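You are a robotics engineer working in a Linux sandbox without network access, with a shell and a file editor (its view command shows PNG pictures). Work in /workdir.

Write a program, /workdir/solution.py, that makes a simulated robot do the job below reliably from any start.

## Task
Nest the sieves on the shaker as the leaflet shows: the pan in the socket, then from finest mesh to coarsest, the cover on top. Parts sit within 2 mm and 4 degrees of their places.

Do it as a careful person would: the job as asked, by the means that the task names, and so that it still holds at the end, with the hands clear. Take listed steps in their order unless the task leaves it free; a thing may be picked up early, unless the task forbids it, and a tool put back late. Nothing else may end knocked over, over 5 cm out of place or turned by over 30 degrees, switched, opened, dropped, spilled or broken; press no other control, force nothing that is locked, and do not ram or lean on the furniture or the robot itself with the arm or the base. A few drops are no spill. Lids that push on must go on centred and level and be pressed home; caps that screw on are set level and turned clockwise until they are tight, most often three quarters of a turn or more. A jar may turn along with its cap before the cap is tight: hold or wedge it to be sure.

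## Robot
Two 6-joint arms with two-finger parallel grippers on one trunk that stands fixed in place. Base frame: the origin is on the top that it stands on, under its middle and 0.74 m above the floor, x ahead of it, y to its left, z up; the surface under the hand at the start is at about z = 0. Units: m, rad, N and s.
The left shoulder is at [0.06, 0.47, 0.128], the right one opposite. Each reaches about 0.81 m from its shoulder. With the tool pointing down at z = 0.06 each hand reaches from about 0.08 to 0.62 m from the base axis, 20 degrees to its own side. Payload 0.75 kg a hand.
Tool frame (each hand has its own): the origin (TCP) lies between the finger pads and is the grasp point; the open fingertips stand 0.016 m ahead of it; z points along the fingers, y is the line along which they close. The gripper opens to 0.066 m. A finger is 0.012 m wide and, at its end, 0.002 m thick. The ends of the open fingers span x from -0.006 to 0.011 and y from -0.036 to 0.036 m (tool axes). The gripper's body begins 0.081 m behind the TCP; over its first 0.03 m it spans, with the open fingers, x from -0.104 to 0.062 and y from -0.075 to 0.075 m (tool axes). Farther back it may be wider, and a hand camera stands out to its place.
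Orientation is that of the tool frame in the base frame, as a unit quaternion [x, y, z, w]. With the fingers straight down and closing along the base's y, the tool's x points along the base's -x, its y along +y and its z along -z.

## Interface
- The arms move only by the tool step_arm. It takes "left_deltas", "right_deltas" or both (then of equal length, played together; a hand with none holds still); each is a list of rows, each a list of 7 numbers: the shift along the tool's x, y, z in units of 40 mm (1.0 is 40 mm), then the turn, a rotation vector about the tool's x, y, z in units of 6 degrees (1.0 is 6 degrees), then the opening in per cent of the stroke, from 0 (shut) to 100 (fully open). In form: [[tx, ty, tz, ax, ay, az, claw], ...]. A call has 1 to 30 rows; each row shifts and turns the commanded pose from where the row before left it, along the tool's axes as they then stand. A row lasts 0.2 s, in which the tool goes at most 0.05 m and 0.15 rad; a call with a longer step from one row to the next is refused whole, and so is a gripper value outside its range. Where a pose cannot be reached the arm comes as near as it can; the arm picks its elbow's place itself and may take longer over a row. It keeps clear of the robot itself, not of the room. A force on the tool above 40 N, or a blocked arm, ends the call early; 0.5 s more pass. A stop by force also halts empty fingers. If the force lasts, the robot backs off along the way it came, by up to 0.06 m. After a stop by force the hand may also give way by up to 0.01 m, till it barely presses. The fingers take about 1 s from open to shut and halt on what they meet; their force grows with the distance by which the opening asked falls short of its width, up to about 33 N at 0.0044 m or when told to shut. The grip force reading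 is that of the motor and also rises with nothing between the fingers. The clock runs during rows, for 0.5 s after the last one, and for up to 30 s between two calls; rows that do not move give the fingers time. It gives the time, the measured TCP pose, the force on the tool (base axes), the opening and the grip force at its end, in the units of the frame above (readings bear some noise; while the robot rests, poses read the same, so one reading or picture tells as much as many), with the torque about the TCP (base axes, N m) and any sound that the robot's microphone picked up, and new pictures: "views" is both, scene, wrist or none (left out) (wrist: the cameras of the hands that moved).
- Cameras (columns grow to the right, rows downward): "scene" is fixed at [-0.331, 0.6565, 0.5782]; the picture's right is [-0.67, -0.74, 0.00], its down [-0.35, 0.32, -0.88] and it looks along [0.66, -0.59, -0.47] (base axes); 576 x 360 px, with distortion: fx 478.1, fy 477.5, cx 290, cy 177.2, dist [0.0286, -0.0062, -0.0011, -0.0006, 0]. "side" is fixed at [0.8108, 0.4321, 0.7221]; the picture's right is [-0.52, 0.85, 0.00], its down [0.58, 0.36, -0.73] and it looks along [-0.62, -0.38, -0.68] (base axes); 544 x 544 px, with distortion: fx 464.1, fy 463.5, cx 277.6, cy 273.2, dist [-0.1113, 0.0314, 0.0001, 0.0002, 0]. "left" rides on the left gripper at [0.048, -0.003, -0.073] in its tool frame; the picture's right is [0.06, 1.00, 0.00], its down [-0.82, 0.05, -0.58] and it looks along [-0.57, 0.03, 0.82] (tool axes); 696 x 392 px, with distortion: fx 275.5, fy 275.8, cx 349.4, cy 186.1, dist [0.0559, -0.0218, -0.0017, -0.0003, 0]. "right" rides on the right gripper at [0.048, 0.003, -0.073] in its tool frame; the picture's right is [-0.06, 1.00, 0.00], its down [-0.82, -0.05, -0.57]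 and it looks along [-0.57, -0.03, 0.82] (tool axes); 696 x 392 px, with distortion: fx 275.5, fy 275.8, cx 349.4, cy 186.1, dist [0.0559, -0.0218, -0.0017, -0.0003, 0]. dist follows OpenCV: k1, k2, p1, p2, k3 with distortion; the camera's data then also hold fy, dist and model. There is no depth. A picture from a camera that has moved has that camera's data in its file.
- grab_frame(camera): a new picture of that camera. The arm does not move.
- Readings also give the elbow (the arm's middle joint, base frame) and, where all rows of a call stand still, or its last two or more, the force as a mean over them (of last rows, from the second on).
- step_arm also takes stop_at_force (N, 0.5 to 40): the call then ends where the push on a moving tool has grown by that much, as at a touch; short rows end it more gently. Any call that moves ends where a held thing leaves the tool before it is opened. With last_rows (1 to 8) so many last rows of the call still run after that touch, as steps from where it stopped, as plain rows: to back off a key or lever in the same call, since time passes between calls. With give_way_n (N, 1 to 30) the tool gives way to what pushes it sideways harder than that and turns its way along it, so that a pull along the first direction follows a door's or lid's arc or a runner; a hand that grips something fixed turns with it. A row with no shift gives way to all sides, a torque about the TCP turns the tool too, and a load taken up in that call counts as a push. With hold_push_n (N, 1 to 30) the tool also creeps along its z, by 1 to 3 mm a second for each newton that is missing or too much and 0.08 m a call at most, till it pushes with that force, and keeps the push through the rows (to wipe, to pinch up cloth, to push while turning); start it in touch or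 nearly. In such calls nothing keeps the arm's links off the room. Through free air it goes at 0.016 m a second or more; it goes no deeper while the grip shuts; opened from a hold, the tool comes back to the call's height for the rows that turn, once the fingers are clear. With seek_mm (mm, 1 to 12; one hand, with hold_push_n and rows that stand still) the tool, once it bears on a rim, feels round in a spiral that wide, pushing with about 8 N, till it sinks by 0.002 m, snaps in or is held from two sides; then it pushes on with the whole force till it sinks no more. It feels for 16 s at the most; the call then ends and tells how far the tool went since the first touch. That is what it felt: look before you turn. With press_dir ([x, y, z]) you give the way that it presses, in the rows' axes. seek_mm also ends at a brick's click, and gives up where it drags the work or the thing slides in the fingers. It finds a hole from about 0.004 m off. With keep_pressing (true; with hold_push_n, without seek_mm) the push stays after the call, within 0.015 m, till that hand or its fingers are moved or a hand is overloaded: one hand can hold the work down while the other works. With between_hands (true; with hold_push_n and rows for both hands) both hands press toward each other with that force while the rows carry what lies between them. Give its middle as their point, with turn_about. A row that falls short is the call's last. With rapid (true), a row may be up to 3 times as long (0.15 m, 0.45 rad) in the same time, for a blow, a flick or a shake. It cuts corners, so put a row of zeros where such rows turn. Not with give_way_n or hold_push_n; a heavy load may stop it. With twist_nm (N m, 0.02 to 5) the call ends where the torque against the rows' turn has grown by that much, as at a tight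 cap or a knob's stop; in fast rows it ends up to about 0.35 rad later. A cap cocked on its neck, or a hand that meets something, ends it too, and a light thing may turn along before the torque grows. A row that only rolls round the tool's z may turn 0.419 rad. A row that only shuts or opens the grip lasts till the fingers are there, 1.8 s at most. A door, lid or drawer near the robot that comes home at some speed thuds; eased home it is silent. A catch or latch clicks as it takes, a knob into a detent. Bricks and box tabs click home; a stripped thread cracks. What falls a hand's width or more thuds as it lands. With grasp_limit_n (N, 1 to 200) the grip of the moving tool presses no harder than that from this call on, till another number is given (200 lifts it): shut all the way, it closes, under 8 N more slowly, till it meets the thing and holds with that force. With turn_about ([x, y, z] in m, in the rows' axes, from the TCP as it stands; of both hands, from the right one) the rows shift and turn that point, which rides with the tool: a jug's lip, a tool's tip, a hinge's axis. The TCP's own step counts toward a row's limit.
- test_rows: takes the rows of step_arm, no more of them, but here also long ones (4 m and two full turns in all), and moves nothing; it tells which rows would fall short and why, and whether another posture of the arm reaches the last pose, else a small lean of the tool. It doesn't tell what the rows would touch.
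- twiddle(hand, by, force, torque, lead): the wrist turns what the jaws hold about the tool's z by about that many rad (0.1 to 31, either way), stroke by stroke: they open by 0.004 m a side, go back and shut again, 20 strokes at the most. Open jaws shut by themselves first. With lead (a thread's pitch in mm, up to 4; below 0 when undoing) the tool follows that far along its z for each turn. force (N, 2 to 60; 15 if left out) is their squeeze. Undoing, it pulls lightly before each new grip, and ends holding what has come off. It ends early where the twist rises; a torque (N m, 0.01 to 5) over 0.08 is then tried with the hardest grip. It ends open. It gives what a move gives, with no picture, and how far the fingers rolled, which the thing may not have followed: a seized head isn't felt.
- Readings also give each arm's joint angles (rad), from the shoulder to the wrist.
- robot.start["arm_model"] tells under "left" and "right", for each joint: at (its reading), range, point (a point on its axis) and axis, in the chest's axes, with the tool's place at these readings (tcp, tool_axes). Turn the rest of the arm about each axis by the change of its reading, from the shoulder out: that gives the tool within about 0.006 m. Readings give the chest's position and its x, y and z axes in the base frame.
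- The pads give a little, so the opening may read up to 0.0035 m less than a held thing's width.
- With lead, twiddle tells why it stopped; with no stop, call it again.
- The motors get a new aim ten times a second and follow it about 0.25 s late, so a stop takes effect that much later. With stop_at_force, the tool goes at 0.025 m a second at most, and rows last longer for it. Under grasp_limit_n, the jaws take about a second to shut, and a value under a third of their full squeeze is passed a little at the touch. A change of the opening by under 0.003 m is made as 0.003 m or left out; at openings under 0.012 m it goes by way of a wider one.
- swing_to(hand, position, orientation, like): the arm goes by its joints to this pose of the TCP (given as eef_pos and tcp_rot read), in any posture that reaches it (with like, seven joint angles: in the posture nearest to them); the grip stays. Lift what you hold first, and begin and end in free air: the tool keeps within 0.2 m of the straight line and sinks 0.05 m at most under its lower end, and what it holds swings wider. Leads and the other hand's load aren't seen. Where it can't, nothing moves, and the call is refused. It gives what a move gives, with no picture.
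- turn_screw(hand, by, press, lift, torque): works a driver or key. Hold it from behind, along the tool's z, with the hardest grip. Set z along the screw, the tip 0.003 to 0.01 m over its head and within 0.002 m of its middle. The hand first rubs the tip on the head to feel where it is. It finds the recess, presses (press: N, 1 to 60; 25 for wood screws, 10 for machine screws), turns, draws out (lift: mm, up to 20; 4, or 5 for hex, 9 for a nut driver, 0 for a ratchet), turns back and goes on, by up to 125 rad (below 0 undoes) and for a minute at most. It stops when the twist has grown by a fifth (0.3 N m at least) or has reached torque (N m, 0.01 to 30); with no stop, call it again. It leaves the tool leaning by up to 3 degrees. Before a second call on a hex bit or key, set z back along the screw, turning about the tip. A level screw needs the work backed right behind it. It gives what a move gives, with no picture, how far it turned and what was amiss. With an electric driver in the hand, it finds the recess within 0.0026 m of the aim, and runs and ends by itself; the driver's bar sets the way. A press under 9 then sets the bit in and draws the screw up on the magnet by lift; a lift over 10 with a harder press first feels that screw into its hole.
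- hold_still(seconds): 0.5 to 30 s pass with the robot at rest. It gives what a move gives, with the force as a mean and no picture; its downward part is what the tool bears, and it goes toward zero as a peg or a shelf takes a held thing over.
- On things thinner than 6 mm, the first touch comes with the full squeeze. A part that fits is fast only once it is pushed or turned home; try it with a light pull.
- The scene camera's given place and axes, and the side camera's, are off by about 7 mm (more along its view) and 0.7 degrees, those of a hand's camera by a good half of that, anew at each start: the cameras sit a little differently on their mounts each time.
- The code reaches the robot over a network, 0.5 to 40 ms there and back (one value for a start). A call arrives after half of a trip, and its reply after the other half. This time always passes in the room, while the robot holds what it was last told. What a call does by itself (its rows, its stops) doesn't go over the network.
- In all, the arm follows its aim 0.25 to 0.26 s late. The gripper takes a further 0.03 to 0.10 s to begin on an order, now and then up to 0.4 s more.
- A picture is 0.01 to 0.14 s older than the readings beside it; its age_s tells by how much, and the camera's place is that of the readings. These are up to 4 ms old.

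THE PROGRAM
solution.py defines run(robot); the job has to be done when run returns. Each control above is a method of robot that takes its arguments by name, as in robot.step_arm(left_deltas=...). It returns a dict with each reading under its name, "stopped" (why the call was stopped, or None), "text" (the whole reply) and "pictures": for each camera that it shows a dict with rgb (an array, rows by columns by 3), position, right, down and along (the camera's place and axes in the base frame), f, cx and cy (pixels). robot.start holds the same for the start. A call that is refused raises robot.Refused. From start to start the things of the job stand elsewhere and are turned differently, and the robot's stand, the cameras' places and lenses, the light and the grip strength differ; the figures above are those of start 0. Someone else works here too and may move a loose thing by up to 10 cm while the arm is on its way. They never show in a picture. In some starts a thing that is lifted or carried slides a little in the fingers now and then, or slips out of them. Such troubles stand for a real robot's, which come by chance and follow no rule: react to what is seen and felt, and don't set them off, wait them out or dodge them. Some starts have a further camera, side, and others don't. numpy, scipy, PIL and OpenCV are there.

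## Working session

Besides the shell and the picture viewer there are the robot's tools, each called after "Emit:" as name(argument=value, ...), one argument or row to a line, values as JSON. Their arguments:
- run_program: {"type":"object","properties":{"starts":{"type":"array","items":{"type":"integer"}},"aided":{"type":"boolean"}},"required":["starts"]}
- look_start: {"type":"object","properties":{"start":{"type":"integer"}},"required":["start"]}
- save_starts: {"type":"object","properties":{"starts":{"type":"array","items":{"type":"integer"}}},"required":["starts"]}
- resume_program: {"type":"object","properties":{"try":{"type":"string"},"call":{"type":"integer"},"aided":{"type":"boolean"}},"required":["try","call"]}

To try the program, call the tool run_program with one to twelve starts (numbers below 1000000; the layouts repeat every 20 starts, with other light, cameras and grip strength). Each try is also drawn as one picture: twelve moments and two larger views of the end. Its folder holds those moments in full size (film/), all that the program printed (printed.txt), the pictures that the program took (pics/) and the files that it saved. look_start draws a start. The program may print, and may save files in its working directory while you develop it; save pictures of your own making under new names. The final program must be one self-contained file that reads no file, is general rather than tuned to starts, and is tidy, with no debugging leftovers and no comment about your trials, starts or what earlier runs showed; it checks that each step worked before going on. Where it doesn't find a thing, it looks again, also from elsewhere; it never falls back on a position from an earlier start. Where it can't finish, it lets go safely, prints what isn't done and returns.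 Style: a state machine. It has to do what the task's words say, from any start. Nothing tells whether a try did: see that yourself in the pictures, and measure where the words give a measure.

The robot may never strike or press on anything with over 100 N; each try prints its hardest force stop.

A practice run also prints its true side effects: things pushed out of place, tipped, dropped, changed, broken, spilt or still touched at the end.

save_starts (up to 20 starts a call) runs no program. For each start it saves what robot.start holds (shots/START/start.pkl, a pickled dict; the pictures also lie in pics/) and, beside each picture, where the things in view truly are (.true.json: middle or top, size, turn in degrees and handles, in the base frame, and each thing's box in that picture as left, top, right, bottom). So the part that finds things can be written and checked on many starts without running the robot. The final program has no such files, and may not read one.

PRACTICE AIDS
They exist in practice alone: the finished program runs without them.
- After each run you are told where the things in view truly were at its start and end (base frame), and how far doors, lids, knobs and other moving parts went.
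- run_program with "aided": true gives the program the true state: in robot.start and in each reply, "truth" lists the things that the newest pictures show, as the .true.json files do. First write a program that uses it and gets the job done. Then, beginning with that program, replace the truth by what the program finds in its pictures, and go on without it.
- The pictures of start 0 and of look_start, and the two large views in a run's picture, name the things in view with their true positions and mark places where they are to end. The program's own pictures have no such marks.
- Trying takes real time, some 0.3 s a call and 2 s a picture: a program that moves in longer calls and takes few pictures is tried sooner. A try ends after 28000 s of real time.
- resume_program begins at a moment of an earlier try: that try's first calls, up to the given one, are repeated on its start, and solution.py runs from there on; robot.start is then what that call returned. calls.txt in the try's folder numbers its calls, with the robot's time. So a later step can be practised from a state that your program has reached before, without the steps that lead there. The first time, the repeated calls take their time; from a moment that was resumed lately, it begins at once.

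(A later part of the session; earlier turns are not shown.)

Emit:
run_program(
  starts=[1,3,6,13,16,18],
  aided=true,
)

```text
start 1: the program ran to its end; ended at 309 s after 262 calls; force stops 0; side effects: none; picture: runs/009_start1/film.png
truly, at the start (base frame, m): sieve shaker middle [0.301, -0.048, 0.042], turned -86.0 degrees; receiver pan middle [0.246, -0.306, 0.026], turned -81.0 degrees; purple test sieve middle [0.314, 0.205, 0.026], turned -92.0 degrees; blue test sieve middle [0.271, -0.192, 0.026], turned -158.0 degrees; green test sieve middle [0.303, 0.293, 0.026], turned -71.0 degrees; yellow test sieve middle [0.186, -0.221, 0.026], turned -142.0 degrees; orange test sieve middle [0.311, 0.118, 0.026], turned -92.0 degrees; red test sieve middle [0.212, 0.228, 0.026], turned 94.0 degrees; black test sieve middle [0.343, -0.321, 0.026], turned -45.0 degrees; sieve cover middle [0.225, 0.12, 0.024], turned -92.0 degrees; sieve nest leaflet middle [0.527, 0.187, 0.133], turned -94.0 degrees; wide sieve board middle [0.271, 0.207, 0.005], turned -92.0 degrees; short sieve board middle [0.282, -0.255, 0.005], turned -81.0 degrees
truly, at the end (base frame, m): sieve shaker middle [0.301, -0.048, 0.042], turned -86.0 degrees; receiver pan middle [0.301, -0.048, 0.088], turned -46.0 degrees; purple test sieve middle [0.301, -0.048, 0.112], turned -111.0 degrees; blue test sieve middle [0.301, -0.048, 0.136], turned -151.0 degrees; green test sieve middle [0.341, 0.217, 0.026], turned -88.0 degrees; yellow test sieve middle [0.186, -0.222, 0.026], turned -142.0 degrees; orange test sieve middle [0.311, 0.118, 0.026], turned -92.0 degrees; red test sieve middle [0.212, 0.228, 0.026], turned 94.0 degrees; black test sieve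 middle [0.343, -0.321, 0.026], turned -45.0 degrees; sieve cover middle [0.225, 0.12, 0.024], turned -92.0 degrees; short sieve board middle [0.282, -0.255, 0.005], turned -81.0 degrees; wide sieve board middle [0.271, 0.207, 0.005], turned -92.0 degrees; sieve nest leaflet middle [0.527, 0.187, 0.133], turned -94.0 degrees
5] lag [ 1.  1. -5. -2. -8.  4.] 
     nudge [ -1.9   0.1 -10. ]  got [ 0.1  0.2 -8.6] lag [ 0.  0. -0. -3. -5.  6.] 
     nudge [-2.1 -0.1 -9. ]  got [-1.9  0.1 -9.6] lag [ 0. -2. -0. -3. -3.  6.] 
     nudge [-0.2 -0.2 -3.8]  got [-0.6  0.3 -3.5] lag [ 1. -0. -1. -3. -4.  6.] 
     nudge [ 0.3 -0.5 -1.9]  got [ 0.9 -0.5 -2.4] lag [-0. -4.  1.  2. -3. -1.] 
     nudge [-0.6  0.1 -1.2]  got [-0.8  0.4 -1.1] lag [ 1. -3.  2. -1. -6.  4.] 
   fit#43 pic42 SIEVE m0.75 s0.97 d [-0.1 -0.1 -0.3] tilt [ 0.2 -0.1] tool [ 9.6 -0.2 23.3]
     nudge [  0.3  -0.1 -10. ]  got [-0.1  0.5 -9.5] lag [ 1. -0. -1.  0. -5.  3.] 
     nudge [ 0.3 -0.7 -9.2]  got [-0.  -0.8 -9.4] lag [ 0. -1. -1. -1. -6.  3.] 
     nudge [ 0.3  0.2 -4. ]  got [-0.   0.1 -3.6] lag [-1.  2. -3.  2. -5. -3.] 
     nudge [ 0.3  0.1 -2. ]  got [ 0.3 -0.1 -2.8] lag [-2. -0. -4.  2. -2. -2.] 
     nudge [ 0.1  0.2 -1.2]  got [ 0.3 -0.2 -0.9] lag [-3.  0. -3.  3. -3. -3.] 
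> grip green left try 5
     nudge [ 0.  0. 53.]  got [-4.4 -0.1 40.1] lag [  0. -25. -17.   4.   6.  -7.] 
     nudge [ 0.   0.  12.9]  got [ 0.4 -0.1 12.7] lag [  2. -24. -19.  -0.   7.  -3.] 
   fit#44 pic43 SIEVE m0.71 s0.76 d [ 0.8 -0.4 -1.7] tilt [ 2.  -1.1] tool [0.3 0.5 0.8]
   opening 0.0552
> carry green left try 5
A move ended early: stopped in row 6 (left hand): the held thing left the tool; the commanded pose is now the measured one
> recover green left try 5
     nudge [ 0.  0. 38.]  got [-0.3  0.1 26.7] lag [  0. -20.  -8.   4.   3.  -4.] 
     nudge [ 0.   0.  11.3]  got [ 0.2 -0.1 10.7] lag [ -0. -19. -12.   5.   8.  -4.] 
> inspect green left try 6
     travel 1 to [292.3 -20.8 254.9] short [ 0.3  0.7 -5.9]
   fit#45 pic44 SIEVE m0.76 s1.00 d [ -0.5   0.7 -23.1] tilt [ 0.7 -0.9] tool [ -8.4  -2.  101.9]
   fit#46 pic44 SIEVE m0.78 s1.00 d [ -0.3   0.4 -29.8] tilt [ 0.6 -0.6] tool [ -8.6  -2.  102.7]
   fit#47 pic44 SIEVE m0.78 s1.00 d [-0.2  0.2 -0.2] tilt [ 0.4 -0.4] tool [ -8.7  -2.  103.2]
> choose green left try 7
   grasp cost 0.1 lean 20 swerve 26 offsets [-0.3 -0.1  0.5  2.4 -2.9  1.7]
> search green left try 7
     travel 1 to [284.5 294.4 244.1] short [ 3.  -2.9 -7.5]
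   scan pic 45 {'red': 0.86, 'green': 0.86} True
> choose green left try 8
   grasp cost 0.1 lean 20 swerve 3 offsets [-0.3 -0.1  0.5  2.4 -2.9  1.7]
> finish green left try 8
     travel 1 to [250. 380. 250.] short [ 1.  -2.7 -4. ]
Not nested: green, yellow, orange, red, black, cover
END level 3 pics 45 cpu 32

start 3: the program ran to its end; ended at 568 s after 521 calls; force stops 0; side effects: none; picture: runs/009_start3/film.png
truly, at the start (base frame, m): sieve shaker middle [0.293, -0.103, 0.042], turned -88.0 degrees; receiver pan middle [0.243, -0.387, 0.026], turned -81.0 degrees; purple test sieve middle [0.367, 0.242, 0.026], turned -151.0 degrees; blue test sieve middle [0.32, -0.24, 0.026], turned 171.0 degrees; green test sieve middle [0.174, 0.249, 0.022], turned 114.0 degrees; yellow test sieve middle [0.208, -0.251, 0.026], turned -90.0 degrees; orange test sieve middle [0.364, 0.074, 0.026], turned -115.0 degrees; red test sieve middle [0.237, 0.16, 0.026], turned -90.0 degrees; black test sieve middle [0.334, -0.364, 0.026], turned -166.0 degrees; sieve cover middle [0.255, 0.069, 0.024], turned 149.0 degrees; wide sieve board middle [0.28, 0.16, 0.005], turned -90.0 degrees; short sieve board middle [0.28, -0.3, 0.005], turned -90.0 degrees; sieve nest leaflet middle [0.564, 0.162, 0.133], turned -91.0 degrees
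truly, at the end (base frame, m): sieve shaker middle [0.293, -0.103, 0.042], turned -88.0 degrees; receiver pan middle [0.294, -0.103, 0.088], turned -27.0 degrees; purple test sieve middle [0.293, -0.103, 0.112], turned 168.0 degrees; blue test sieve middle [0.294, -0.103, 0.136], turned 153.0 degrees; green test sieve middle [0.294, -0.103, 0.16], turned 101.0 degrees; yellow test sieve middle [0.295, -0.102, 0.184], turned -88.0 degrees; orange test sieve middle [0.295, -0.103, 0.208], turned -98.0 degrees; red test sieve middle [0.294, -0.103, 0.232], turned -107.0 degrees; black test sieve middle [0.294, -0.103, 0.256], turned -130.0 degrees; sieve cover middle [0.293, -0.103, 0.278], turned 147.0 degrees; short sieve board middle [0.28, -0.3, 0.005], turned -90.0 degrees; wide sieve board middle [0.28, 0.16, 0.005], turned -90.0 degrees; sieve nest leaflet middle [0.564, 0.162, 0.133], turned -91.0 degrees
    nudge [ 0.9 -0.4 -6. ]  got [ 1.9  0.6 -5.6] lag [  3. -13.   7.  -3.  -8.  -3.] 
     nudge [-1.1 -1.  -6. ]  got [-0.2 -0.2 -8.4] lag [  0. -17.   4.  -0.  -5.  -1.] 
     nudge [-0.9 -0.8 -4.1]  got [-1.2 -0.7 -3.7] lag [ -0. -16.   4.   0.  -6.  -2.] 
     nudge [ 0.4 -0.1 -2. ]  got [ 0.9 -0.3 -2. ] lag [  1. -17.   5.  -2.  -5.  -0.] 
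     nudge [-0.5  0.2 -1.2]  got [-0.1  0.  -1.1] lag [  0. -20.   9.   0.  -8.  -2.] 
   fit#91 pic84 COVER m0.79 s0.68 d [ 0. -0. -0.] tilt [-0.1  0.3] tool [10.4 -0.7 19.1]
   fit#92 pic84 SIEVE m0.61 s0.31 d [-0.4  0.3 -0.1] tilt [-0.1 -0.1] tool [19.5  0.2 36.7]
   truth cover ([294, -103, 295], 1) on ([294, -103, 256], 0)
> lower cover right try 1
     nudge [-0.4  0.9 -3. ]  got [-0.7  0.1 -2.4] lag [  3. -21.  13.  -0. -14.   1.] err [-0.4 -0.8 14.4]
     nudge [ 0.4  0.8 -2.9]  got [-0.1  0.3 -2.5] lag [  5. -19.  12.  -3. -14.   3.] err [-0.5 -0.5 11.9]
     nudge [ 0.8  0.9 -1.6]  got [0.5 1.8 0.1] lag [  3. -17.  14.  -3. -15.   2.] err [ 0.1  1.3 12. ]
     nudge [-0.  -1.3 -1.6]  got [ 0.4 -0.1 -0.5] lag [ -1. -16.  16.  -1. -13.  -1.] err [ 0.6  1.2 11.5]
     nudge [-0.4 -1.2 -1.4]  got [-0.3 -1.2 -4. ] lag [ -2. -18.  11.   1. -12.  -3.] err [ 0.1 -0.   7.4]
     nudge [-0.1  0.  -3. ]  got [ 0.4 -0.  -3.3] lag [ -2. -22.  15.   1. -15.  -1.] err [ 0.4 -0.1  4.1]
     nudge [-0.5  0.  -1.7]  got [-0.8  0.1 -1.9] lag [ -2. -19.  10.   1. -10.  -3.] err [-0.3  0.   2.2]
     nudge [ 0.3 -0.  -1.2]  got [ 0.  -0.2 -0.9] lag [ -1. -18.  10.   1. -11.  -3.] err [-0.3 -0.2  1.3]
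     nudge [0.3 0.2 0. ]  got [ 0.1  0.  -0.5] lag [ -1. -17.   7.   0.  -9.  -2.] err [-0.2 -0.1  0.8]
   fit#93 pic85 COVER m0.78 s0.68 d [-0.  -0.   0.1] tilt [-0.2  0.4] tool [10.4 -0.7 19.1]
   truth cover ([293, -103, 279], 1) on ([294, -103, 256], 0)
> release cover right try 1
     nudge [ 0.   0.  30.5]  got [-4.4 -1.8 34.3] lag [  4.   6. -13.  -4.   4.   2.] 
     nudge [-11.8   0.   27.1]  got [-9.2  0.8 24.4] lag [ 3. -5. -6. -4. -1. -3.] 
   fit#94 pic86 COVER m0.81 s0.86 d [-0.1  0.2 -0.5] tilt [0.1 0.3] tool [25.7 -0.4 78.6]
   truth cover ([293, -103, 278], 0) on ([294, -103, 256], 0)
> accept cover right try 1
   astray est [  0.4   0.1 190.9] socket [ 292.6 -101.2   82.3]
> choose cover right try 0
   grasp cost 0.0 lean 25 swerve 3 offsets [-0.6 -0.3  0.4  2.6 -0.4 -3. ]
> finish cover right try 0
     travel 1 to [ 250. -380.  250.] short [2.5 2.8 0.1]
END level 9 pics 86 cpu 48

start 6: the program ran to its end; ended at 511 s after 475 calls; force stops 0; side effects: none; picture: runs/009_start6/film.png
truly, at the start (base frame, m): sieve shaker middle [0.242, -0.041, 0.042], turned 105.0 degrees; receiver pan middle [0.211, -0.324, 0.026], turned 0.0 degrees; purple test sieve middle [0.394, 0.167, 0.017], turned -4.0 degrees; blue test sieve middle [0.323, -0.23, 0.026], turned -86.0 degrees; green test sieve middle [0.184, 0.284, 0.024], turned -135.0 degrees; yellow test sieve middle [0.181, -0.236, 0.023], turned -12.0 degrees; orange test sieve middle [0.319, 0.131, 0.026], turned -92.0 degrees; red test sieve middle [0.351, 0.3, 0.026], turned 34.0 degrees; black test sieve middle [0.329, -0.319, 0.026], turned -86.0 degrees; sieve cover middle [0.217, 0.159, 0.024], turned -104.0 degrees; wide sieve board middle [0.279, 0.221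, 0.005], turned -92.0 degrees; sieve nest leaflet middle [0.556, 0.203, 0.133], turned -87.0 degrees; short sieve board middle [0.283, -0.277, 0.005], turned -86.0 degrees
truly, at the end (base frame, m): sieve shaker middle [0.242, -0.041, 0.042], turned 105.0 degrees; receiver pan middle [0.242, -0.04, 0.088], turned 23.0 degrees; purple test sieve middle [0.242, -0.04, 0.112], turned -72.0 degrees; blue test sieve middle [0.242, -0.04, 0.136], turned -62.0 degrees; green test sieve middle [0.243, -0.04, 0.16], turned -159.0 degrees; yellow test sieve middle [0.243, -0.04, 0.184], turned -7.0 degrees; orange test sieve middle [0.242, -0.039, 0.208], turned -114.0 degrees; red test sieve middle [0.243, -0.039, 0.232], turned -6.0 degrees; black test sieve middle [0.243, -0.04, 0.256], turned -37.0 degrees; sieve cover middle [0.243, -0.04, 0.278], turned -114.0 degrees; short sieve board middle [0.283, -0.277, 0.005], turned -86.0 degrees; wide sieve board middle [0.274, 0.223, 0.005], turned -92.0 degrees; sieve nest leaflet middle [0.556, 0.203, 0.133], turned -87.0 degrees
truly, parts that move: brown sample box right side turns from 90 (shut) to 0 (open) degrees: 0 at the start, 0 to 0 on the way, 0 at the end
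.3 33.8]
   truth cover ([244, -41, 290], 0) on ([243, -40, 256], 0)
> lower cover right try 1
     nudge [ 0.7  1.6 -1.5]  got [ 0.   0.2 -0.5] lag [ -1. -20.  -4.   6.  -2.   1.] err [-0.7 -1.4 11.1]
     nudge [ 0.7  1.4 -1.2]  got [ 0.6  1.4 -0.4] lag [ -0. -19.  -2.   4.  -3.   1.] err [-0.   0.1 10.7]
     nudge [ 0.1 -0.  -1.2]  got [ 0.4  0.8 -0.8] lag [ -3. -19.  -1.   7.  -2.  -1.] err [0.4 0.8 9.9]
     nudge [-0.3 -0.8 -1.2]  got [-0.1  0.1 -3.2] lag [ -7. -21.  -4.  11.  -1.  -5.] err [0.2 0.9 6.7]
     nudge [-0.2 -1.2  0. ]  got [-0.3 -1.1 -0.4] lag [ -7. -21.  -7.  11.   1.  -5.] err [-0.1 -0.2  6.3]
     nudge [ 0.1  0.2 -2.9]  got [ 0.4 -0.1 -3.4] lag [ -6. -21.  -7.  11.   2.  -5.] err [ 0.3 -0.2  3. ]
     nudge [-0.3  0.2 -1.2]  got [-0.4  0.  -0.7] lag [ -6. -21.  -6.  10.   0.  -4.] err [-0.1 -0.2  2.3]
     nudge [ 0.1  0.2 -1.2]  got [-0.5 -0.1 -1. ] lag [ -5. -19.  -7.  10.   0.  -4.] err [-0.6 -0.3  1.3]
     nudge [0.6 0.3 0. ]  got [0. 0. 0.] lag [ -4. -17. -10.  10.   1.  -3.] err [-0.6 -0.3  1.3]
     nudge [1.1 0.5 0. ]  got [0. 0. 0.] lag [ -3. -13. -15.   9.   2.  -2.] err [-0.6 -0.3  1.3]
     nudge [1.1 0.5 0. ]  got [0.6 0.8 1.6] lag [ -3.  -8. -18.   8.   5.  -2.] err [0.1 0.5 2.8]
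     nudge [ 0.1 -0.5 -1.2]  got [0. 0. 0.] lag [ -5.  -9. -13.   9.   1.  -3.] err [0.1 0.5 2.8]
     nudge [ 0.1 -1.  -1.2]  got [ 0.8 -0.4  0.6] lag [ -6. -11.  -5.   9.  -2.  -3.] err [0.9 0.1 3.4]
     nudge [-0.8 -0.1 -1.3]  got [ 0.  -0.3 -1.6] lag [ -5. -13.  -3.   8.  -2.  -3.] err [ 1.  -0.2  1.8]
     nudge [-1.2  0.3  0. ]  got [-0.8  0.1 -2.6] lag [ -6. -16.  -7.  11.   1.  -5.] err [ 0.1 -0.2 -0.8]
   fit#88 pic81 COVER m0.81 s0.63 d [ 0.  -0.   0.1] tilt [-0.1  0.6] tool [ 9.7 -0.1 20.2]
   truth cover ([243, -40, 278], 0) on ([243, -40, 256], 0)
> release cover right try 1
     nudge [ 0.   0.  30.5]  got [-5.4  0.1 38.7] lag [ -4.  15. -30.   9.  17.  -1.] 
     nudge [-11.1   0.2  27.4]  got [-10.8   0.4  28.8] lag [ -4.  13. -22.   7.  12.   0.] 
   fit#89 pic82 COVER m0.86 s0.85 d [-0.   1.  -0.8] tilt [0.1 0.3] tool [25.3 -0.2 86.5]
   truth cover ([243, -40, 278], 0) on ([243, -40, 256], 0)
> accept cover right try 1
   astray est [  0.9   0.2 191.3] socket [239.7 -42.   85.3]
> choose cover right try 0
   grasp cost 0.0 lean 25 swerve 9 offsets [-0.3 -0.  -0.6 -0.7  2.5 -1.4]
> finish cover right try 0
     travel 1 to [ 250. -380.  250.] short [ 2.3  0.5 -1.3]
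END level 9 pics 82 cpu 47

start 13: the program ran to its end; ended at 242 s after 148 calls; force stops 0; side effects: none; picture: runs/009_start13/film.png
truly, at the start (base frame, m): sieve shaker middle [0.279, -0.044, 0.042], turned 89.0 degrees; receiver pan middle [0.182, -0.335, 0.023], turned -56.0 degrees; purple test sieve middle [0.391, 0.153, 0.021], turned -17.0 degrees; blue test sieve middle [0.386, -0.248, 0.024], turned -130.0 degrees; green test sieve middle [0.232, 0.309, 0.026], turned -87.0 degrees; yellow test sieve middle [0.29, -0.211, 0.026], turned -14.0 degrees; orange test sieve middle [0.351, 0.323, 0.026], turned 162.0 degrees; red test sieve middle [0.27, 0.221, 0.026], turned -169.0 degrees; black test sieve middle [0.365, -0.352, 0.022], turned -105.0 degrees; sieve cover middle [0.3, 0.136, 0.024], turned 0.0 degrees; wide sieve board middle [0.279, 0.223, 0.005], turned -87.0 degrees; sieve nest leaflet middle [0.561, 0.246, 0.133], turned -89.0 degrees; short sieve board middle [0.288, -0.256, 0.005], turned -95.0 degrees
truly, at the end (base frame, m): sieve shaker middle [0.279, -0.044, 0.042], turned 89.0 degrees; receiver pan middle [0.182, -0.335, 0.023], turned -56.0 degrees; purple test sieve middle [0.391, 0.153, 0.021], turned -17.0 degrees; blue test sieve middle [0.386, -0.248, 0.024], turned -130.0 degrees; green test sieve middle [0.232, 0.309, 0.026], turned -87.0 degrees; yellow test sieve middle [0.29, -0.211, 0.026], turned -14.0 degrees; orange test sieve middle [0.351, 0.323, 0.026], turned 162.0 degrees; red test sieve middle [0.27, 0.221, 0.026], turned -169.0 degrees; black test sieve middle [0.365, -0.352, 0.022], turned -105.0 degrees; sieve cover middle [0.3, 0.136, 0.024], turned 0.0 degrees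; wide sieve board middle [0.279, 0.223, 0.005], turned -87.0 degrees; sieve nest leaflet middle [0.561, 0.246, 0.133], turned -89.0 degrees; short sieve board middle [0.288, -0.256, 0.005], turned -95.0 degrees
13.9 -10.6] lag [-151.  105.  300.  -68. -420.  105.] 
     nudge [ 1.3 -3.  -9.6]  got [ 0.8 -3.5 -8.8] lag [-152.  134.  292.  -85. -435.  122.] 
     nudge [  1.   -0.6 -10. ]  got [ 0.8 -0.8 -8.9] lag [-152.  173.  282. -103. -444.  148.] 
     nudge [ 0.8 -0.9 -9.9]  got [ 1.1 -0.6 -8.7] lag [-152.  206.  275. -126. -457.  170.] 
     nudge [ 0.3 -1.4 -9.9]  got [ 1.2 -1.6 -9.6] lag [-148.  236.  266. -151. -466.  200.] 
     nudge [ -0.2  -1.  -10. ]  got [ -0.4  -1.4 -10.7] lag [-148.  270.  252. -180. -476.  231.] 
     nudge [ 0.9 -1.  -9.9]  got [ 1.3 -1.2 -9.9] lag [-149.  303.  240. -214. -486.  267.] 
     nudge [  0.4  -1.  -10. ]  got [ 0.8 -1.1 -9.7] lag [-148.  339.  228. -256. -494.  313.] 
     nudge [ 0.3 -1.1 -9.9]  got [ 1.5  0.2 -9.2] lag [-148.  371.  221. -309. -500.  368.] 
     nudge [-0.5 -2.4 -9.8]  got [-1.2 -3.4 -9.7] lag [-150.  417.  203. -368. -507.  430.] 
     nudge [  1.4  -0.1 -10. ]  got [  1.9  -0.1 -10.4] lag [-148.  449.  187. -434. -498.  499.] 
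     nudge [ 0.3 -1.3 -9.9]  got [ 0.9 -1.3 -9.1] lag [-148.  488.  172. -511. -491.  579.] 
     nudge [ 0.  -1.  -9.4]  got [ 0.2 -1.3 -6.9] lag [-145.  534.  160. -598. -484.  675.] 
     nudge [ 0.1 -0.1 -5.6]  got [ 0.2  0.  -0.6] lag [-148.  570.  159. -654. -493.  739.] 
     nudge [-0.1 -0.1 -5.3]  got [0. 0. 0.] lag [-148.  608.  159. -711. -502.  807.] 
     nudge [-0.1 -0.1 -5.3]  got [0. 0. 0.] lag [-149.  646.  158. -769. -508.  876.] 
     nudge [-0.1 -0.1 -5.3]  got [0. 0. 0.] lag [-149.  685.  157. -828. -512.  945.] 
> withdraw pan right try 7
     nudge [ 0.  0. 48.]  got [-3.6 -1.7 41.9] lag [-155.  458.  246. -416. -596.  513.] 
> choose pan right try 7
     travel 1 to [ 176.1 -339.3  152.8] short [-21.1  10.5 123.8]
   scan pic 21 {'yellow': 0.68, 'pan': 0.71} True
   grasp cost 0.8 lean 25 swerve -50 offsets [-0.3  0.1  0.2 -0.1  1.2  0.9]
> reach pan right try 8
     travel 1 to [ 158.8 -333.9   90.5] short [-21.4  13.8 125.1]
   fit#9 pic22 PAN m0.66 s0.22 d [ 0.6 -0.4 -0.5] tilt [-6.7  1. ] tool [ 57.2 -10.8 172.8]
> withdraw pan right try 8
     nudge [ 0.  0. 48.]  got [-2.6 -0.8 44.4] lag [-157.  -12.  412.   -2. -426.   59.] 
> choose pan right try 8
   grasp cost 0.8 lean 25 swerve -50 offsets [-0.3  0.1  0.2 -0.1  1.2  0.9]
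> finish pan right try 8
     travel 1 to [ 250.  -380.1  250. ] short [-23.7  10.1 125.7]
Not nested: pan, purple, blue, green, yellow, orange, red, black, cover
END level 0 pics 22 cpu 29

start 16: the program ran to its end; ended at 182 s after 129 calls; force stops 0; side effects: none; picture: runs/009_start16/film.png
truly, at the start (base frame, m): sieve shaker middle [0.236, -0.05, 0.042], turned -172.0 degrees; receiver pan middle [0.101, -0.291, 0.026], turned -84.0 degrees; purple test sieve middle [0.288, 0.254, 0.021], turned 71.0 degrees; blue test sieve middle [0.278, -0.192, 0.024], turned 42.0 degrees; green test sieve middle [0.137, 0.298, 0.026], turned -90.0 degrees; yellow test sieve middle [0.137, -0.205, 0.026], turned -90.0 degrees; orange test sieve middle [0.288, 0.117, 0.021], turned -60.0 degrees; red test sieve middle [0.137, 0.21, 0.026], turned -90.0 degrees; black test sieve middle [0.264, -0.323, 0.026], turned -124.0 degrees; sieve cover middle [0.137, 0.122, 0.024], turned -90.0 degrees; sieve nest leaflet middle [0.445, 0.191, 0.133], turned -91.0 degrees; wide sieve board middle [0.18, 0.21, 0.005], turned -90.0 degrees; short sieve board middle [0.18, -0.25, 0.005], turned -90.0 degrees
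truly, at the end (base frame, m): sieve shaker middle [0.236, -0.05, 0.042], turned -172.0 degrees; receiver pan middle [0.096, -0.293, 0.026], turned -93.0 degrees; purple test sieve middle [0.288, 0.254, 0.021], turned 71.0 degrees; blue test sieve middle [0.278, -0.192, 0.023], turned 42.0 degrees; green test sieve middle [0.137, 0.298, 0.026], turned -90.0 degrees; yellow test sieve middle [0.137, -0.205, 0.026], turned -90.0 degrees; orange test sieve middle [0.288, 0.117, 0.021], turned -60.0 degrees; red test sieve middle [0.137, 0.21, 0.026], turned -90.0 degrees; black test sieve middle [0.264, -0.323, 0.026], turned -124.0 degrees; sieve cover middle [0.137, 0.122, 0.024], turned -90.0 degrees; short sieve board middle [0.18, -0.25, 0.005], turned -90.0 degrees; wide sieve board middle [0.18, 0.21, 0.005], turned -90.0 degrees; sieve nest leaflet middle [0.445, 0.191, 0.133], turned -91.0 degrees
22 pic25 SOCKET m0.67 s0.35 d [-0.8  0.1  0.4] tilt [-0.5  0.3] tool [12.1 68.1 52. ]
> set_down pan right try 10
     travel 2 to [  93.1 -289.3   87.8] short [-0.1 -0.3 -2.9]
     nudge [ 0.3 -0.  -6. ]  got [ 0.4  0.4 -3.8] lag [ -8.  -6.   2.   6.  -1. -13.] 
     nudge [-0.1 -0.4 -6. ]  got [-0.5  0.1 -4.7] lag [-10.   3.   1.   7.  -5. -19.] 
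     nudge [ 0.4 -0.5 -6. ]  got [ 0.4 -0.5 -5.4] lag [ -9.   5.   2.   6.  -9. -11.] 
     nudge [ 0.  0. -6.]  got [ 0.4 -0.3 -6.4] lag [ -9.   2.   2.   6.  -6. -13.] 
     nudge [-0.4  0.3 -6. ]  got [-0.5  0.2 -5.5] lag [-13.   5.   3.  12.  -7. -24.] 
     nudge [ 0.1  0.1 -6. ]  got [-0.5 -0.  -5.5] lag [ -7.   8.   3.   6. -12. -11.] 
     nudge [ 0.6  0.1 -5.4]  got [ 1.4 -0.7 -5.4] lag [ -3.   4.   5.   6. -10. -11.] 
     nudge [-0.9  0.8 -2.4]  got [ 0.6  0.2 -0.9] lag [ -0.   7.   8.   4. -11.  -6.] 
     nudge [-1.4  0.6 -1.9]  got [ 0.8  0.9 -0.3] lag [ -5.   7.  14.   5.  -9. -10.] 
     nudge [-2.2 -0.3 -1.7]  got [ 0.1  0.2 -0.6] lag [ -9.   7.  17.   3.  -3. -12.] 
     nudge [-2.3 -0.5 -1.4]  got [0.  0.1 0. ] lag [-11.   4.  23.  -1.  -4. -13.] 
     nudge [-2.4 -0.6 -1.4]  got [-0.3 -0.  -0.4] lag [-17.   5.  25.  -2.   3. -20.] 
     nudge [-2.1 -0.6 -1.2]  got [-0.  -0.7 -0.4] lag [-12.   3.  29. -12.   6. -13.] 
     nudge [-2.1  0.1 -1.2]  got [-0.5 -0.  -0.2] lag [-14.   4.  31. -12.  10. -22.] 
     nudge [-1.6  0.1 -1.2]  got [-0.5 -0.   0.1] lag [ -9.   6.  34. -19.   7. -13.] 
     nudge [-1.1  0.2 -1.2]  got [-0.3 -0.1 -0.8] lag [-10.   7.  35. -17.   9. -15.] 
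     nudge [-0.8  0.2 -1.2]  got [-0.3  0.1 -0.9] lag [-13.  10.  33. -14.  14. -23.] 
     nudge [ 0.   0.  33.5]  got [-6.9  2.2 26.2] lag [-21. -10. -15.  12.   6. -24.] 
     nudge [-5.6 -2.6 29.2]  got [-3.8 -2.  29.4] lag [-18. -10. -14.   7.   6. -25.] 
   fit#23 pic26 PAN m0.80 s1.00 d [-4.2 -2.  -0.3] tilt [-0.4 -0.1] tool [-5.7 -8.2 51.9]
> inspect pan right try 10
     travel 1 to [234.7 -47.3 188.2] short [-1.9 -2.5 -6.1]
   fit#24 pic27 PAN m0.36 s1.00 d [-1.1 -2.8 -2.3] tilt [0.3 1.2] tool [-11.8   2.   82.9]
   fit#25 pic27 PAN m0.39 s1.00 d [-4.3 -4.2  3.6] tilt [-8.1 -1.1] tool [-7.1  4.5 71.7]
> choose pan right try 11
   grasp cost 0.7 lean 15 swerve 29 offsets [-0.8 -0.2  0.3  1.9  2.1  0.6]
> finish pan right try 11
     travel 1 to [ 250. -380.  250.] short [ 0.8  1.8 -4.6]
Not nested: pan, purple, blue, green, yellow, orange, red, black, cover
END level 0 pics 27 cpu 27

start 18: the program ran to its end; ended at 526 s after 486 calls; force stops 0; side effects: none; picture: runs/009_start18/film.png
truly, at the start (base frame, m): sieve shaker middle [0.246, -0.021, 0.042], turned -2.0 degrees; receiver pan middle [0.25, -0.357, 0.024], turned 164.0 degrees; purple test sieve middle [0.323, 0.21, 0.026], turned -90.0 degrees; blue test sieve middle [0.365, -0.188, 0.026], turned 15.0 degrees; green test sieve middle [0.317, 0.292, 0.026], turned -69.0 degrees; yellow test sieve middle [0.228, -0.206, 0.026], turned 164.0 degrees; orange test sieve middle [0.359, 0.124, 0.026], turned -68.0 degrees; red test sieve middle [0.237, 0.21, 0.026], turned -90.0 degrees; black test sieve middle [0.354, -0.283, 0.026], turned -116.0 degrees; sieve cover middle [0.244, 0.136, 0.024], turned -2.0 degrees; wide sieve board middle [0.28, 0.21, 0.005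], turned -90.0 degrees; sieve nest leaflet middle [0.52, 0.206, 0.133], turned -91.0 degrees; short sieve board middle [0.285, -0.252, 0.005], turned -84.0 degrees
truly, at the end (base frame, m): sieve shaker middle [0.246, -0.021, 0.042], turned -2.0 degrees; receiver pan middle [0.246, -0.021, 0.088], turned 177.0 degrees; purple test sieve middle [0.245, -0.022, 0.112], turned -114.0 degrees; blue test sieve middle [0.245, -0.021, 0.136], turned 40.0 degrees; green test sieve middle [0.246, -0.021, 0.16], turned -105.0 degrees; yellow test sieve middle [0.246, -0.021, 0.184], turned -172.0 degrees; orange test sieve middle [0.246, -0.02, 0.208], turned -86.0 degrees; red test sieve middle [0.246, -0.02, 0.232], turned -106.0 degrees; black test sieve middle [0.246, -0.02, 0.256], turned -81.0 degrees; sieve cover middle [0.246, -0.02, 0.278], turned -11.0 degrees; short sieve board middle [0.285, -0.252, 0.005], turned -84.0 degrees; wide sieve board middle [0.28, 0.21, 0.005], turned -90.0 degrees; sieve nest leaflet middle [0.52, 0.206, 0.133], turned -91.0 degrees
 nudge [ 1.1  0.4 -1.2]  got [-0.  -0.1  0.7] lag [ -9. -14.   7.  13. -15.  -9.] err [-0.6 -0.4 11.7]
     nudge [ 1.1  0.4 -1.5]  got [-0.1  0.1 -0. ] lag [-10. -11.   8.  14. -19. -13.] err [-0.7 -0.3 11.7]
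     nudge [ 1.2  0.3 -1.5]  got [0.9 1.4 0.2] lag [ -7.  -6.   6.  11. -15.  -9.] err [ 0.4  1.1 11.9]
     nudge [ 0.  -1.1 -1.6]  got [0.5 0.  0.2] lag [ -5. -10.  17.  11. -21.  -5.] err [ 1.   1.1 12.1]
     nudge [-0.5 -1.1 -1.7]  got [ 1.   0.1 -0.9] lag [ -2. -16.  29.   9. -24.  -2.] err [ 2.1  1.2 11.2]
     nudge [-1.6 -1.3  0. ]  got [-0.1 -0.6 -2.9] lag [ -1. -24.  32.  10. -25.  -3.] err [1.8 0.7 8.3]
     nudge [-1.5 -0.7  0. ]  got [-0.5 -0.6 -3.2] lag [ -1. -31.  33.  10. -27.  -4.] err [1.1 0.  5.1]
     nudge [-0.9 -0.   0. ]  got [-0.1 -0.5 -4.4] lag [ -2. -33.  23.  11. -20.  -4.] err [ 0.9 -0.4  0.7]
     nudge [-1.1  0.6  0. ]  got [-0.1 -0.1 -0.5] lag [ -4. -37.  27.  12. -20.  -5.] err [ 0.8 -0.5  0.2]
     nudge [-1.   0.7  0. ]  got [-1.1  0.3 -0.1] lag [ -5. -35.  24.  12. -19.  -6.] err [-0.4 -0.2  0.1]
     nudge [0.4 0.2 0. ]  got [0. 0. 0.] lag [ -5. -34.  22.  13. -18.  -6.] err [-0.4 -0.2  0.1]
     nudge [0.7 0.3 0. ]  got [0. 0. 0.] lag [ -6. -30.  17.  13. -17.  -7.] err [-0.4 -0.2  0.1]
     nudge [1.1 0.5 0. ]  got [ 0.3 -0.1  1.7] lag [ -6. -28.  18.  12. -20.  -9.] err [-0.1 -0.3  1.8]
     nudge [ 0.1  0.3 -1.2]  got [ 0.4 -0.1  1.1] lag [ -7. -28.  26.  13. -22. -10.] err [ 0.4 -0.3  2.9]
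     nudge [-0.3  0.3 -1.2]  got [ 0.3  0.1 -1.1] lag [ -8. -31.  30.  13. -24. -10.] err [ 0.7 -0.2  1.8]
     nudge [-1.1  0.4 -1.2]  got [-0.7  0.1 -1.8] lag [ -9. -27.  21.  14. -14. -10.] err [ 0.1 -0.1  0. ]
   fit#82 pic79 COVER m0.70 s0.68 d [-0.  0.  0.] tilt [ 0.  -1.2] tool [ 9.6  0.3 19.9]
   truth cover ([246, -20, 278], 1) on ([246, -20, 256], 0)
> release cover left try 1
     nudge [ 0.   0.  30.5]  got [-6.9 -0.4 40.7] lag [-8.  7. -1. 11. -4. -9.] 
     nudge [-10.8  -0.2  27.5]  got [-11.8   0.1  29.1] lag [-8. 10. -1. 12. -3. -8.] 
   fit#83 pic80 COVER m0.75 s0.90 d [ 0.4  0.5 -0.1] tilt [-0.  -0.1] tool [24.2 -0.7 91. ]
   truth cover ([246, -20, 278], 0) on ([246, -20, 256], 0)
> accept cover left try 1
   astray est [ -0.9   1.1 190.9] socket [245.5 -23.8  83.7]
> choose cover left try 0
   grasp cost 0.1 lean 25 swerve 8 offsets [ 0.5  0.1 -0.7  0.5 -0.5  1.1]
> finish cover left try 0
     travel 1 to [250. 380. 250.] short [ 0.9 -1.7  0.4]
END level 9 pics 80 cpu 46
```

```bash
cd /workdir; grep -vE 'nudge|fit#' runs/009_start1/printed.txt | cut -c1-170 | grep -v '^$' | tail -n +8 | grep -vE '^> (accept|release|lower|align)|travel' | head -90
```

```text
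   scan pic 1 {'red': 0.88, 'green': 0.82, 'orange': 0.83, 'purple': 0.83, 'cover': 0.9} False
   scan pic 2 {'purple': 0.93, 'orange': 0.89, 'red': 0.88, 'green': 0.87, 'cover': 0.91, 'blue': 0.77} False
   scan pic 3 {'yellow': 0.76, 'black': 0.58, 'pan': 0.72, 'blue': 0.65} False
   scan pic 4 {'blue': 0.74, 'black': 0.61, 'pan': 0.75} True
> view_socket pan right try 0
> choose pan right try 0
   scan pic 7 {'pan': 0.82, 'yellow': 0.74, 'blue': 0.71, 'black': 0.64} True
   grasp cost 0.1 lean 25 swerve 4 offsets [-0.5 -0.1  0.1 -0.9  0.8  1.8]
> reach pan right try 1
> grip pan right try 1
   opening 0.0563
> carry pan right try 1
   truth pan ([300, -48, 108], 0) on ([301, -48, 42], 0)
   truth pan ([300, -50, 92], 9) on ([301, -48, 42], 0)
> retry pan right try 1
> carry pan right try 2
   truth pan ([300, -47, 106], 0) on ([301, -48, 42], 0)
   truth pan ([301, -48, 88], 0) on ([301, -48, 42], 0)
   truth pan ([301, -48, 88], 0) on ([301, -48, 42], 0)
   astray est [ 0.7 -0.6 20. ] socket [304.4 -52.1  81.7]
> choose purple right try 0
   scan pic 18 {'purple': 0.91, 'cover': 0.88, 'orange': 0.86} True
   grasp cost 0.1 lean 20 swerve 8 offsets [-0.3 -0.1  0.4  2.3 -2.8  1.7]
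> reach purple left try 1
> grip purple left try 1
   opening 0.0552
> carry purple left try 1
   truth purple ([301, -47, 127], 1) on ([301, -48, 88], 0)
   truth purple ([301, -47, 112], 0) on ([301, -48, 88], 0)
   truth purple ([301, -48, 112], 0) on ([301, -48, 88], 0)
   astray est [-0.2  0.7 44.7] socket [304.6 -52.3  81.9]
> choose blue left try 0
   scan pic 26 {'blue': 0.84, 'black': 0.76} True
   grasp cost 0.1 lean 20 swerve 25 offsets [-0.7 -0.1  0.1 -0.8  0.7  1.8]
> reach blue right try 1
> grip blue right try 1
   opening 0.0568
> carry blue right try 1
   truth blue ([301, -48, 152], 0) on ([301, -48, 112], 0)
   truth blue ([301, -48, 136], 1) on ([301, -48, 112], 0)
   truth blue ([301, -48, 136], 0) on ([301, -48, 112], 0)
   astray est [ 0.2 -0.2 68.3] socket [305.  -52.   82.1]
> choose green right try 0
   scan pic 34 {'green': 0.88, 'red': 0.8, 'cover': 0.83} True
   grasp cost 0.1 lean 20 swerve 28 offsets [-0.3 -0.1  0.5  2.4 -2.9  1.7]
> reach green left try 1
> grip green left try 1
   opening 0.0566
> carry green left try 1
A move ended early: stopped in row 6 (left hand): the held thing left the tool; the commanded pose is now the measured one
> recover green left try 1
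> inspect green left try 2
> choose green left try 3
   grasp cost 0.1 lean 20 swerve 29 offsets [-0.3 -0.1  0.5  2.4 -2.9  1.7]
> search green left try 3
   scan pic 39 {'red': 0.86, 'green': 0.83} True
> choose green left try 4
   scan pic 40 {'green': 0.88, 'cover': 0.87} True
   grasp cost 0.1 lean 20 swerve 25 offsets [-0.3 -0.1  0.5  2.4 -2.9  1.7]
> reach green left try 5
> grip green left try 5
   opening 0.0552
> carry green left try 5
A move ended early: stopped in row 6 (left hand): the held thing left the tool; the commanded pose is now the measured one
> recover green left try 5
> inspect green left try 6
> choose green left try 7
   grasp cost 0.1 lean 20 swerve 26 offsets [-0.3 -0.1  0.5  2.4 -2.9  1.7]
> search green left try 7
   scan pic 45 {'red': 0.86, 'green': 0.86} True
> choose green left try 8
   grasp cost 0.1 lean 20 swerve 3 offsets [-0.3 -0.1  0.5  2.4 -2.9  1.7]
> finish green left try 8
Not nested: green, yellow, orange, red, black, cover
END level 3 pics 45 cpu 32
```

```bash
cd /workdir && cut -c1-170 runs/009_start13/printed.txt | head -32; echo; grep -v nudge runs/009_start16/printed.txt | cut -c1-150 | head -32
```

```text
> survey pan None try 0
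     travel 1 to [199.9 200.  270. ] short [0.8 1.7 2.3]
     travel 1 to [319.9 199.9 270. ] short [-2.8  0.3  2.2]
     travel 1 to [250.  379.9 250. ] short [ 0.9 -1.8  0.6]
     travel 1 to [ 200.1 -280.1  270. ] short [ 4.3  2.3 -2.1]
     travel 1 to [ 320.1 -280.1  270. ] short [-3.  -1.1  2.3]
     travel 1 to [ 250.  -380.1  250. ] short [ 0.5  0.3 -1.2]
   scan pic 1 {'orange': 0.84, 'red': 0.89, 'green': 0.86, 'purple': 0.84, 'cover': 0.92} False
   scan pic 2 {'red': 0.93, 'green': 0.89, 'purple': 0.86, 'pan': 0.6, 'cover': 0.92, 'orange': 0.83} True
   scan pic 3 {'yellow': 0.74, 'black': 0.71, 'blue': 0.65, 'pan': 0.64} True
   scan pic 4 {'yellow': 0.76, 'black': 0.63, 'blue': 0.64} True
> view_socket pan right try 0
     travel 1 to [ 250.  -380.1  250. ] short [-0.2 -1.2 -1.9]
     travel 1 to [271.8 -34.  163.8] short [2.3 2.  0.6]
   fit#0 pic5 SOCKET m0.67 s0.98 d [1.9 0.4 3.1] tilt [ 0.  -0.2] tool [-12.7  -3.2  82.6]
     travel 1 to [250.  379.9 250. ] short [ 1.  -0.9 -2.1]
     travel 1 to [281.4 -44.4 167.9] short [ 0.  -1.4  4.5]
   fit#1 pic6 SOCKET m0.48 s0.99 d [-3.2  5.5  1.2] tilt [1.  0.1] tool [-15.3   9.   89.5]
> choose pan right try 0
     travel 1 to [ 176.7 -336.3  152.3] short [0.6 1.3 0.3]
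   scan pic 7 {'yellow': 0.71, 'pan': 0.74} True
   grasp cost 1.1 lean 15 swerve -40 offsets [-0.4 -0.1  0.2 -0.2  0.8  1.1]
> reach pan right try 1
     travel 2 to [ 153.  -334.6   87.1] short [1.3 0.8 3.6]
   fit#2 pic8 PAN m0.71 s0.96 d [-1.9  0.8 -0.7] tilt [-17.    0.9] tool [14.6  0.1 55.6]
     nudge [0. 0. 0.] [-0.9  1.1  0.2] got [-0.8 -1.6 -1.7] lag [-14.  19. -11.  22.  -4. -24.] 
     nudge [ 5.2 -2.8 -8.9]  got [ 6.5 -0.5 -7.5] lag [-13.  20.  -5.  18.  -0. -22.] 
     nudge [-0.  -4.3 -9.3]  got [ 0.8 -4.2 -8.9] lag [-10.  16.  -1.  18.  -1. -19.] 
     nudge [ 0.3 -1.9 -6.8]  got [ 0.3 -2.  -5.9] lag [-12.  20.  -0.  18.  -6. -18.] 
     nudge [ 0.5 -0.5 -3.6]  got [ 0.8 -0.3 -2.4] lag [-11.  23.   3.  16. -11. -14.] 
     nudge [-0.2 -0.5 -2.3]  got [-0.2 -0.1 -0.6] lag [-13.  29.   7.  11. -20.  -8.] 
     nudge [ 0.  -0.4 -1.9]  got [0. 0. 0.] lag [-16.  35.  12.   6. -30.  -2.] 

> survey pan None try 0
     travel 1 to [200.  199.9 270. ] short [ 2.6 -2.6 -3.5]
     travel 1 to [320.  199.9 270. ] short [-1.8  1.   3.2]
     travel 1 to [250. 380. 250.] short [ 1.2 -1.7 -0.2]
     travel 1 to [ 200. -280.  270.] short [ 2.9  0.6 -2.5]
     travel 1 to [ 320. -280.  270.] short [-3.3 -2.   0.8]
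     travel 1 to [ 250. -380.  250.] short [ 0.3  0.5 -1.1]
   scan pic 1 {'green': 0.88, 'red': 0.89, 'purple': 0.87, 'pan': 0.56, 'cover': 0.92, 'orange': 0.83} False
   scan pic 2 {'orange': 0.91, 'purple': 0.93} True
   scan pic 3 {'yellow': 0.9, 'black': 0.73, 'blue': 0.81, 'pan': 0.89} True
   scan pic 4 {'black': 0.73, 'blue': 0.87} True
> view_socket pan right try 0
     travel 1 to [ 250. -380.  250.] short [-1.1 -0.9 -3.5]
     travel 1 to [216.  -47.2 163.7] short [0.6 1.9 2.3]
   fit#0 pic5 SOCKET m0.73 s1.00 d [ 0.2  0.2 -1.8] tilt [-0.1 -0.5] tool [-12.7  -3.7  90.2]
     travel 1 to [250. 380. 250.] short [ 1.2 -2.4 -0.8]
     travel 1 to [222.8 -56.1 164.9] short [ 1.  -2.5  2.3]
   fit#1 pic6 SOCKET m0.68 s1.00 d [ 6.3 13.6  0.6] tilt [0.1 0.6] tool [-27.6   4.1  85.8]
> choose pan right try 0
     travel 1 to [  94.3 -296.1  155. ] short [ 1.3  0.9 -0. ]
   scan pic 7 {'yellow': 0.85, 'black': 0.85, 'pan': 0.9} True
   grasp cost 0.7 lean 15 swerve 30 offsets [-1.  -0.2  0.3  1.8  1.9  0.6]
> reach pan right try 1
     travel 1 to [  97.  -295.9   93.8] short [0.9 0.6 0.6]
   fit#2 pic8 PAN m0.82 s0.94 d [ 0.4 -0.2 -0.5] tilt [-0.4 -0.2] tool [10.4  0.9 54.8]
   fit#3 pic9 PAN m0.78 s0.95 d [-0.4 -0.3  0.3] tilt [-0.4 -0.2] tool [ 8.5  0.7 23.2]
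> grip pan right try 1
   fit#4 pic10 PAN m0.62 s0.82 d [-0.2 -0.1 -0.2] tilt [0.3 0.9] tool [ 1.6 -0.4  2.4]
   opening 0.0556
> carry pan right try 1
A move ended early: stopped in row 4 (right hand): the held thing left the tool; the commanded pose is now the measured one
> recover pan right try 1
```

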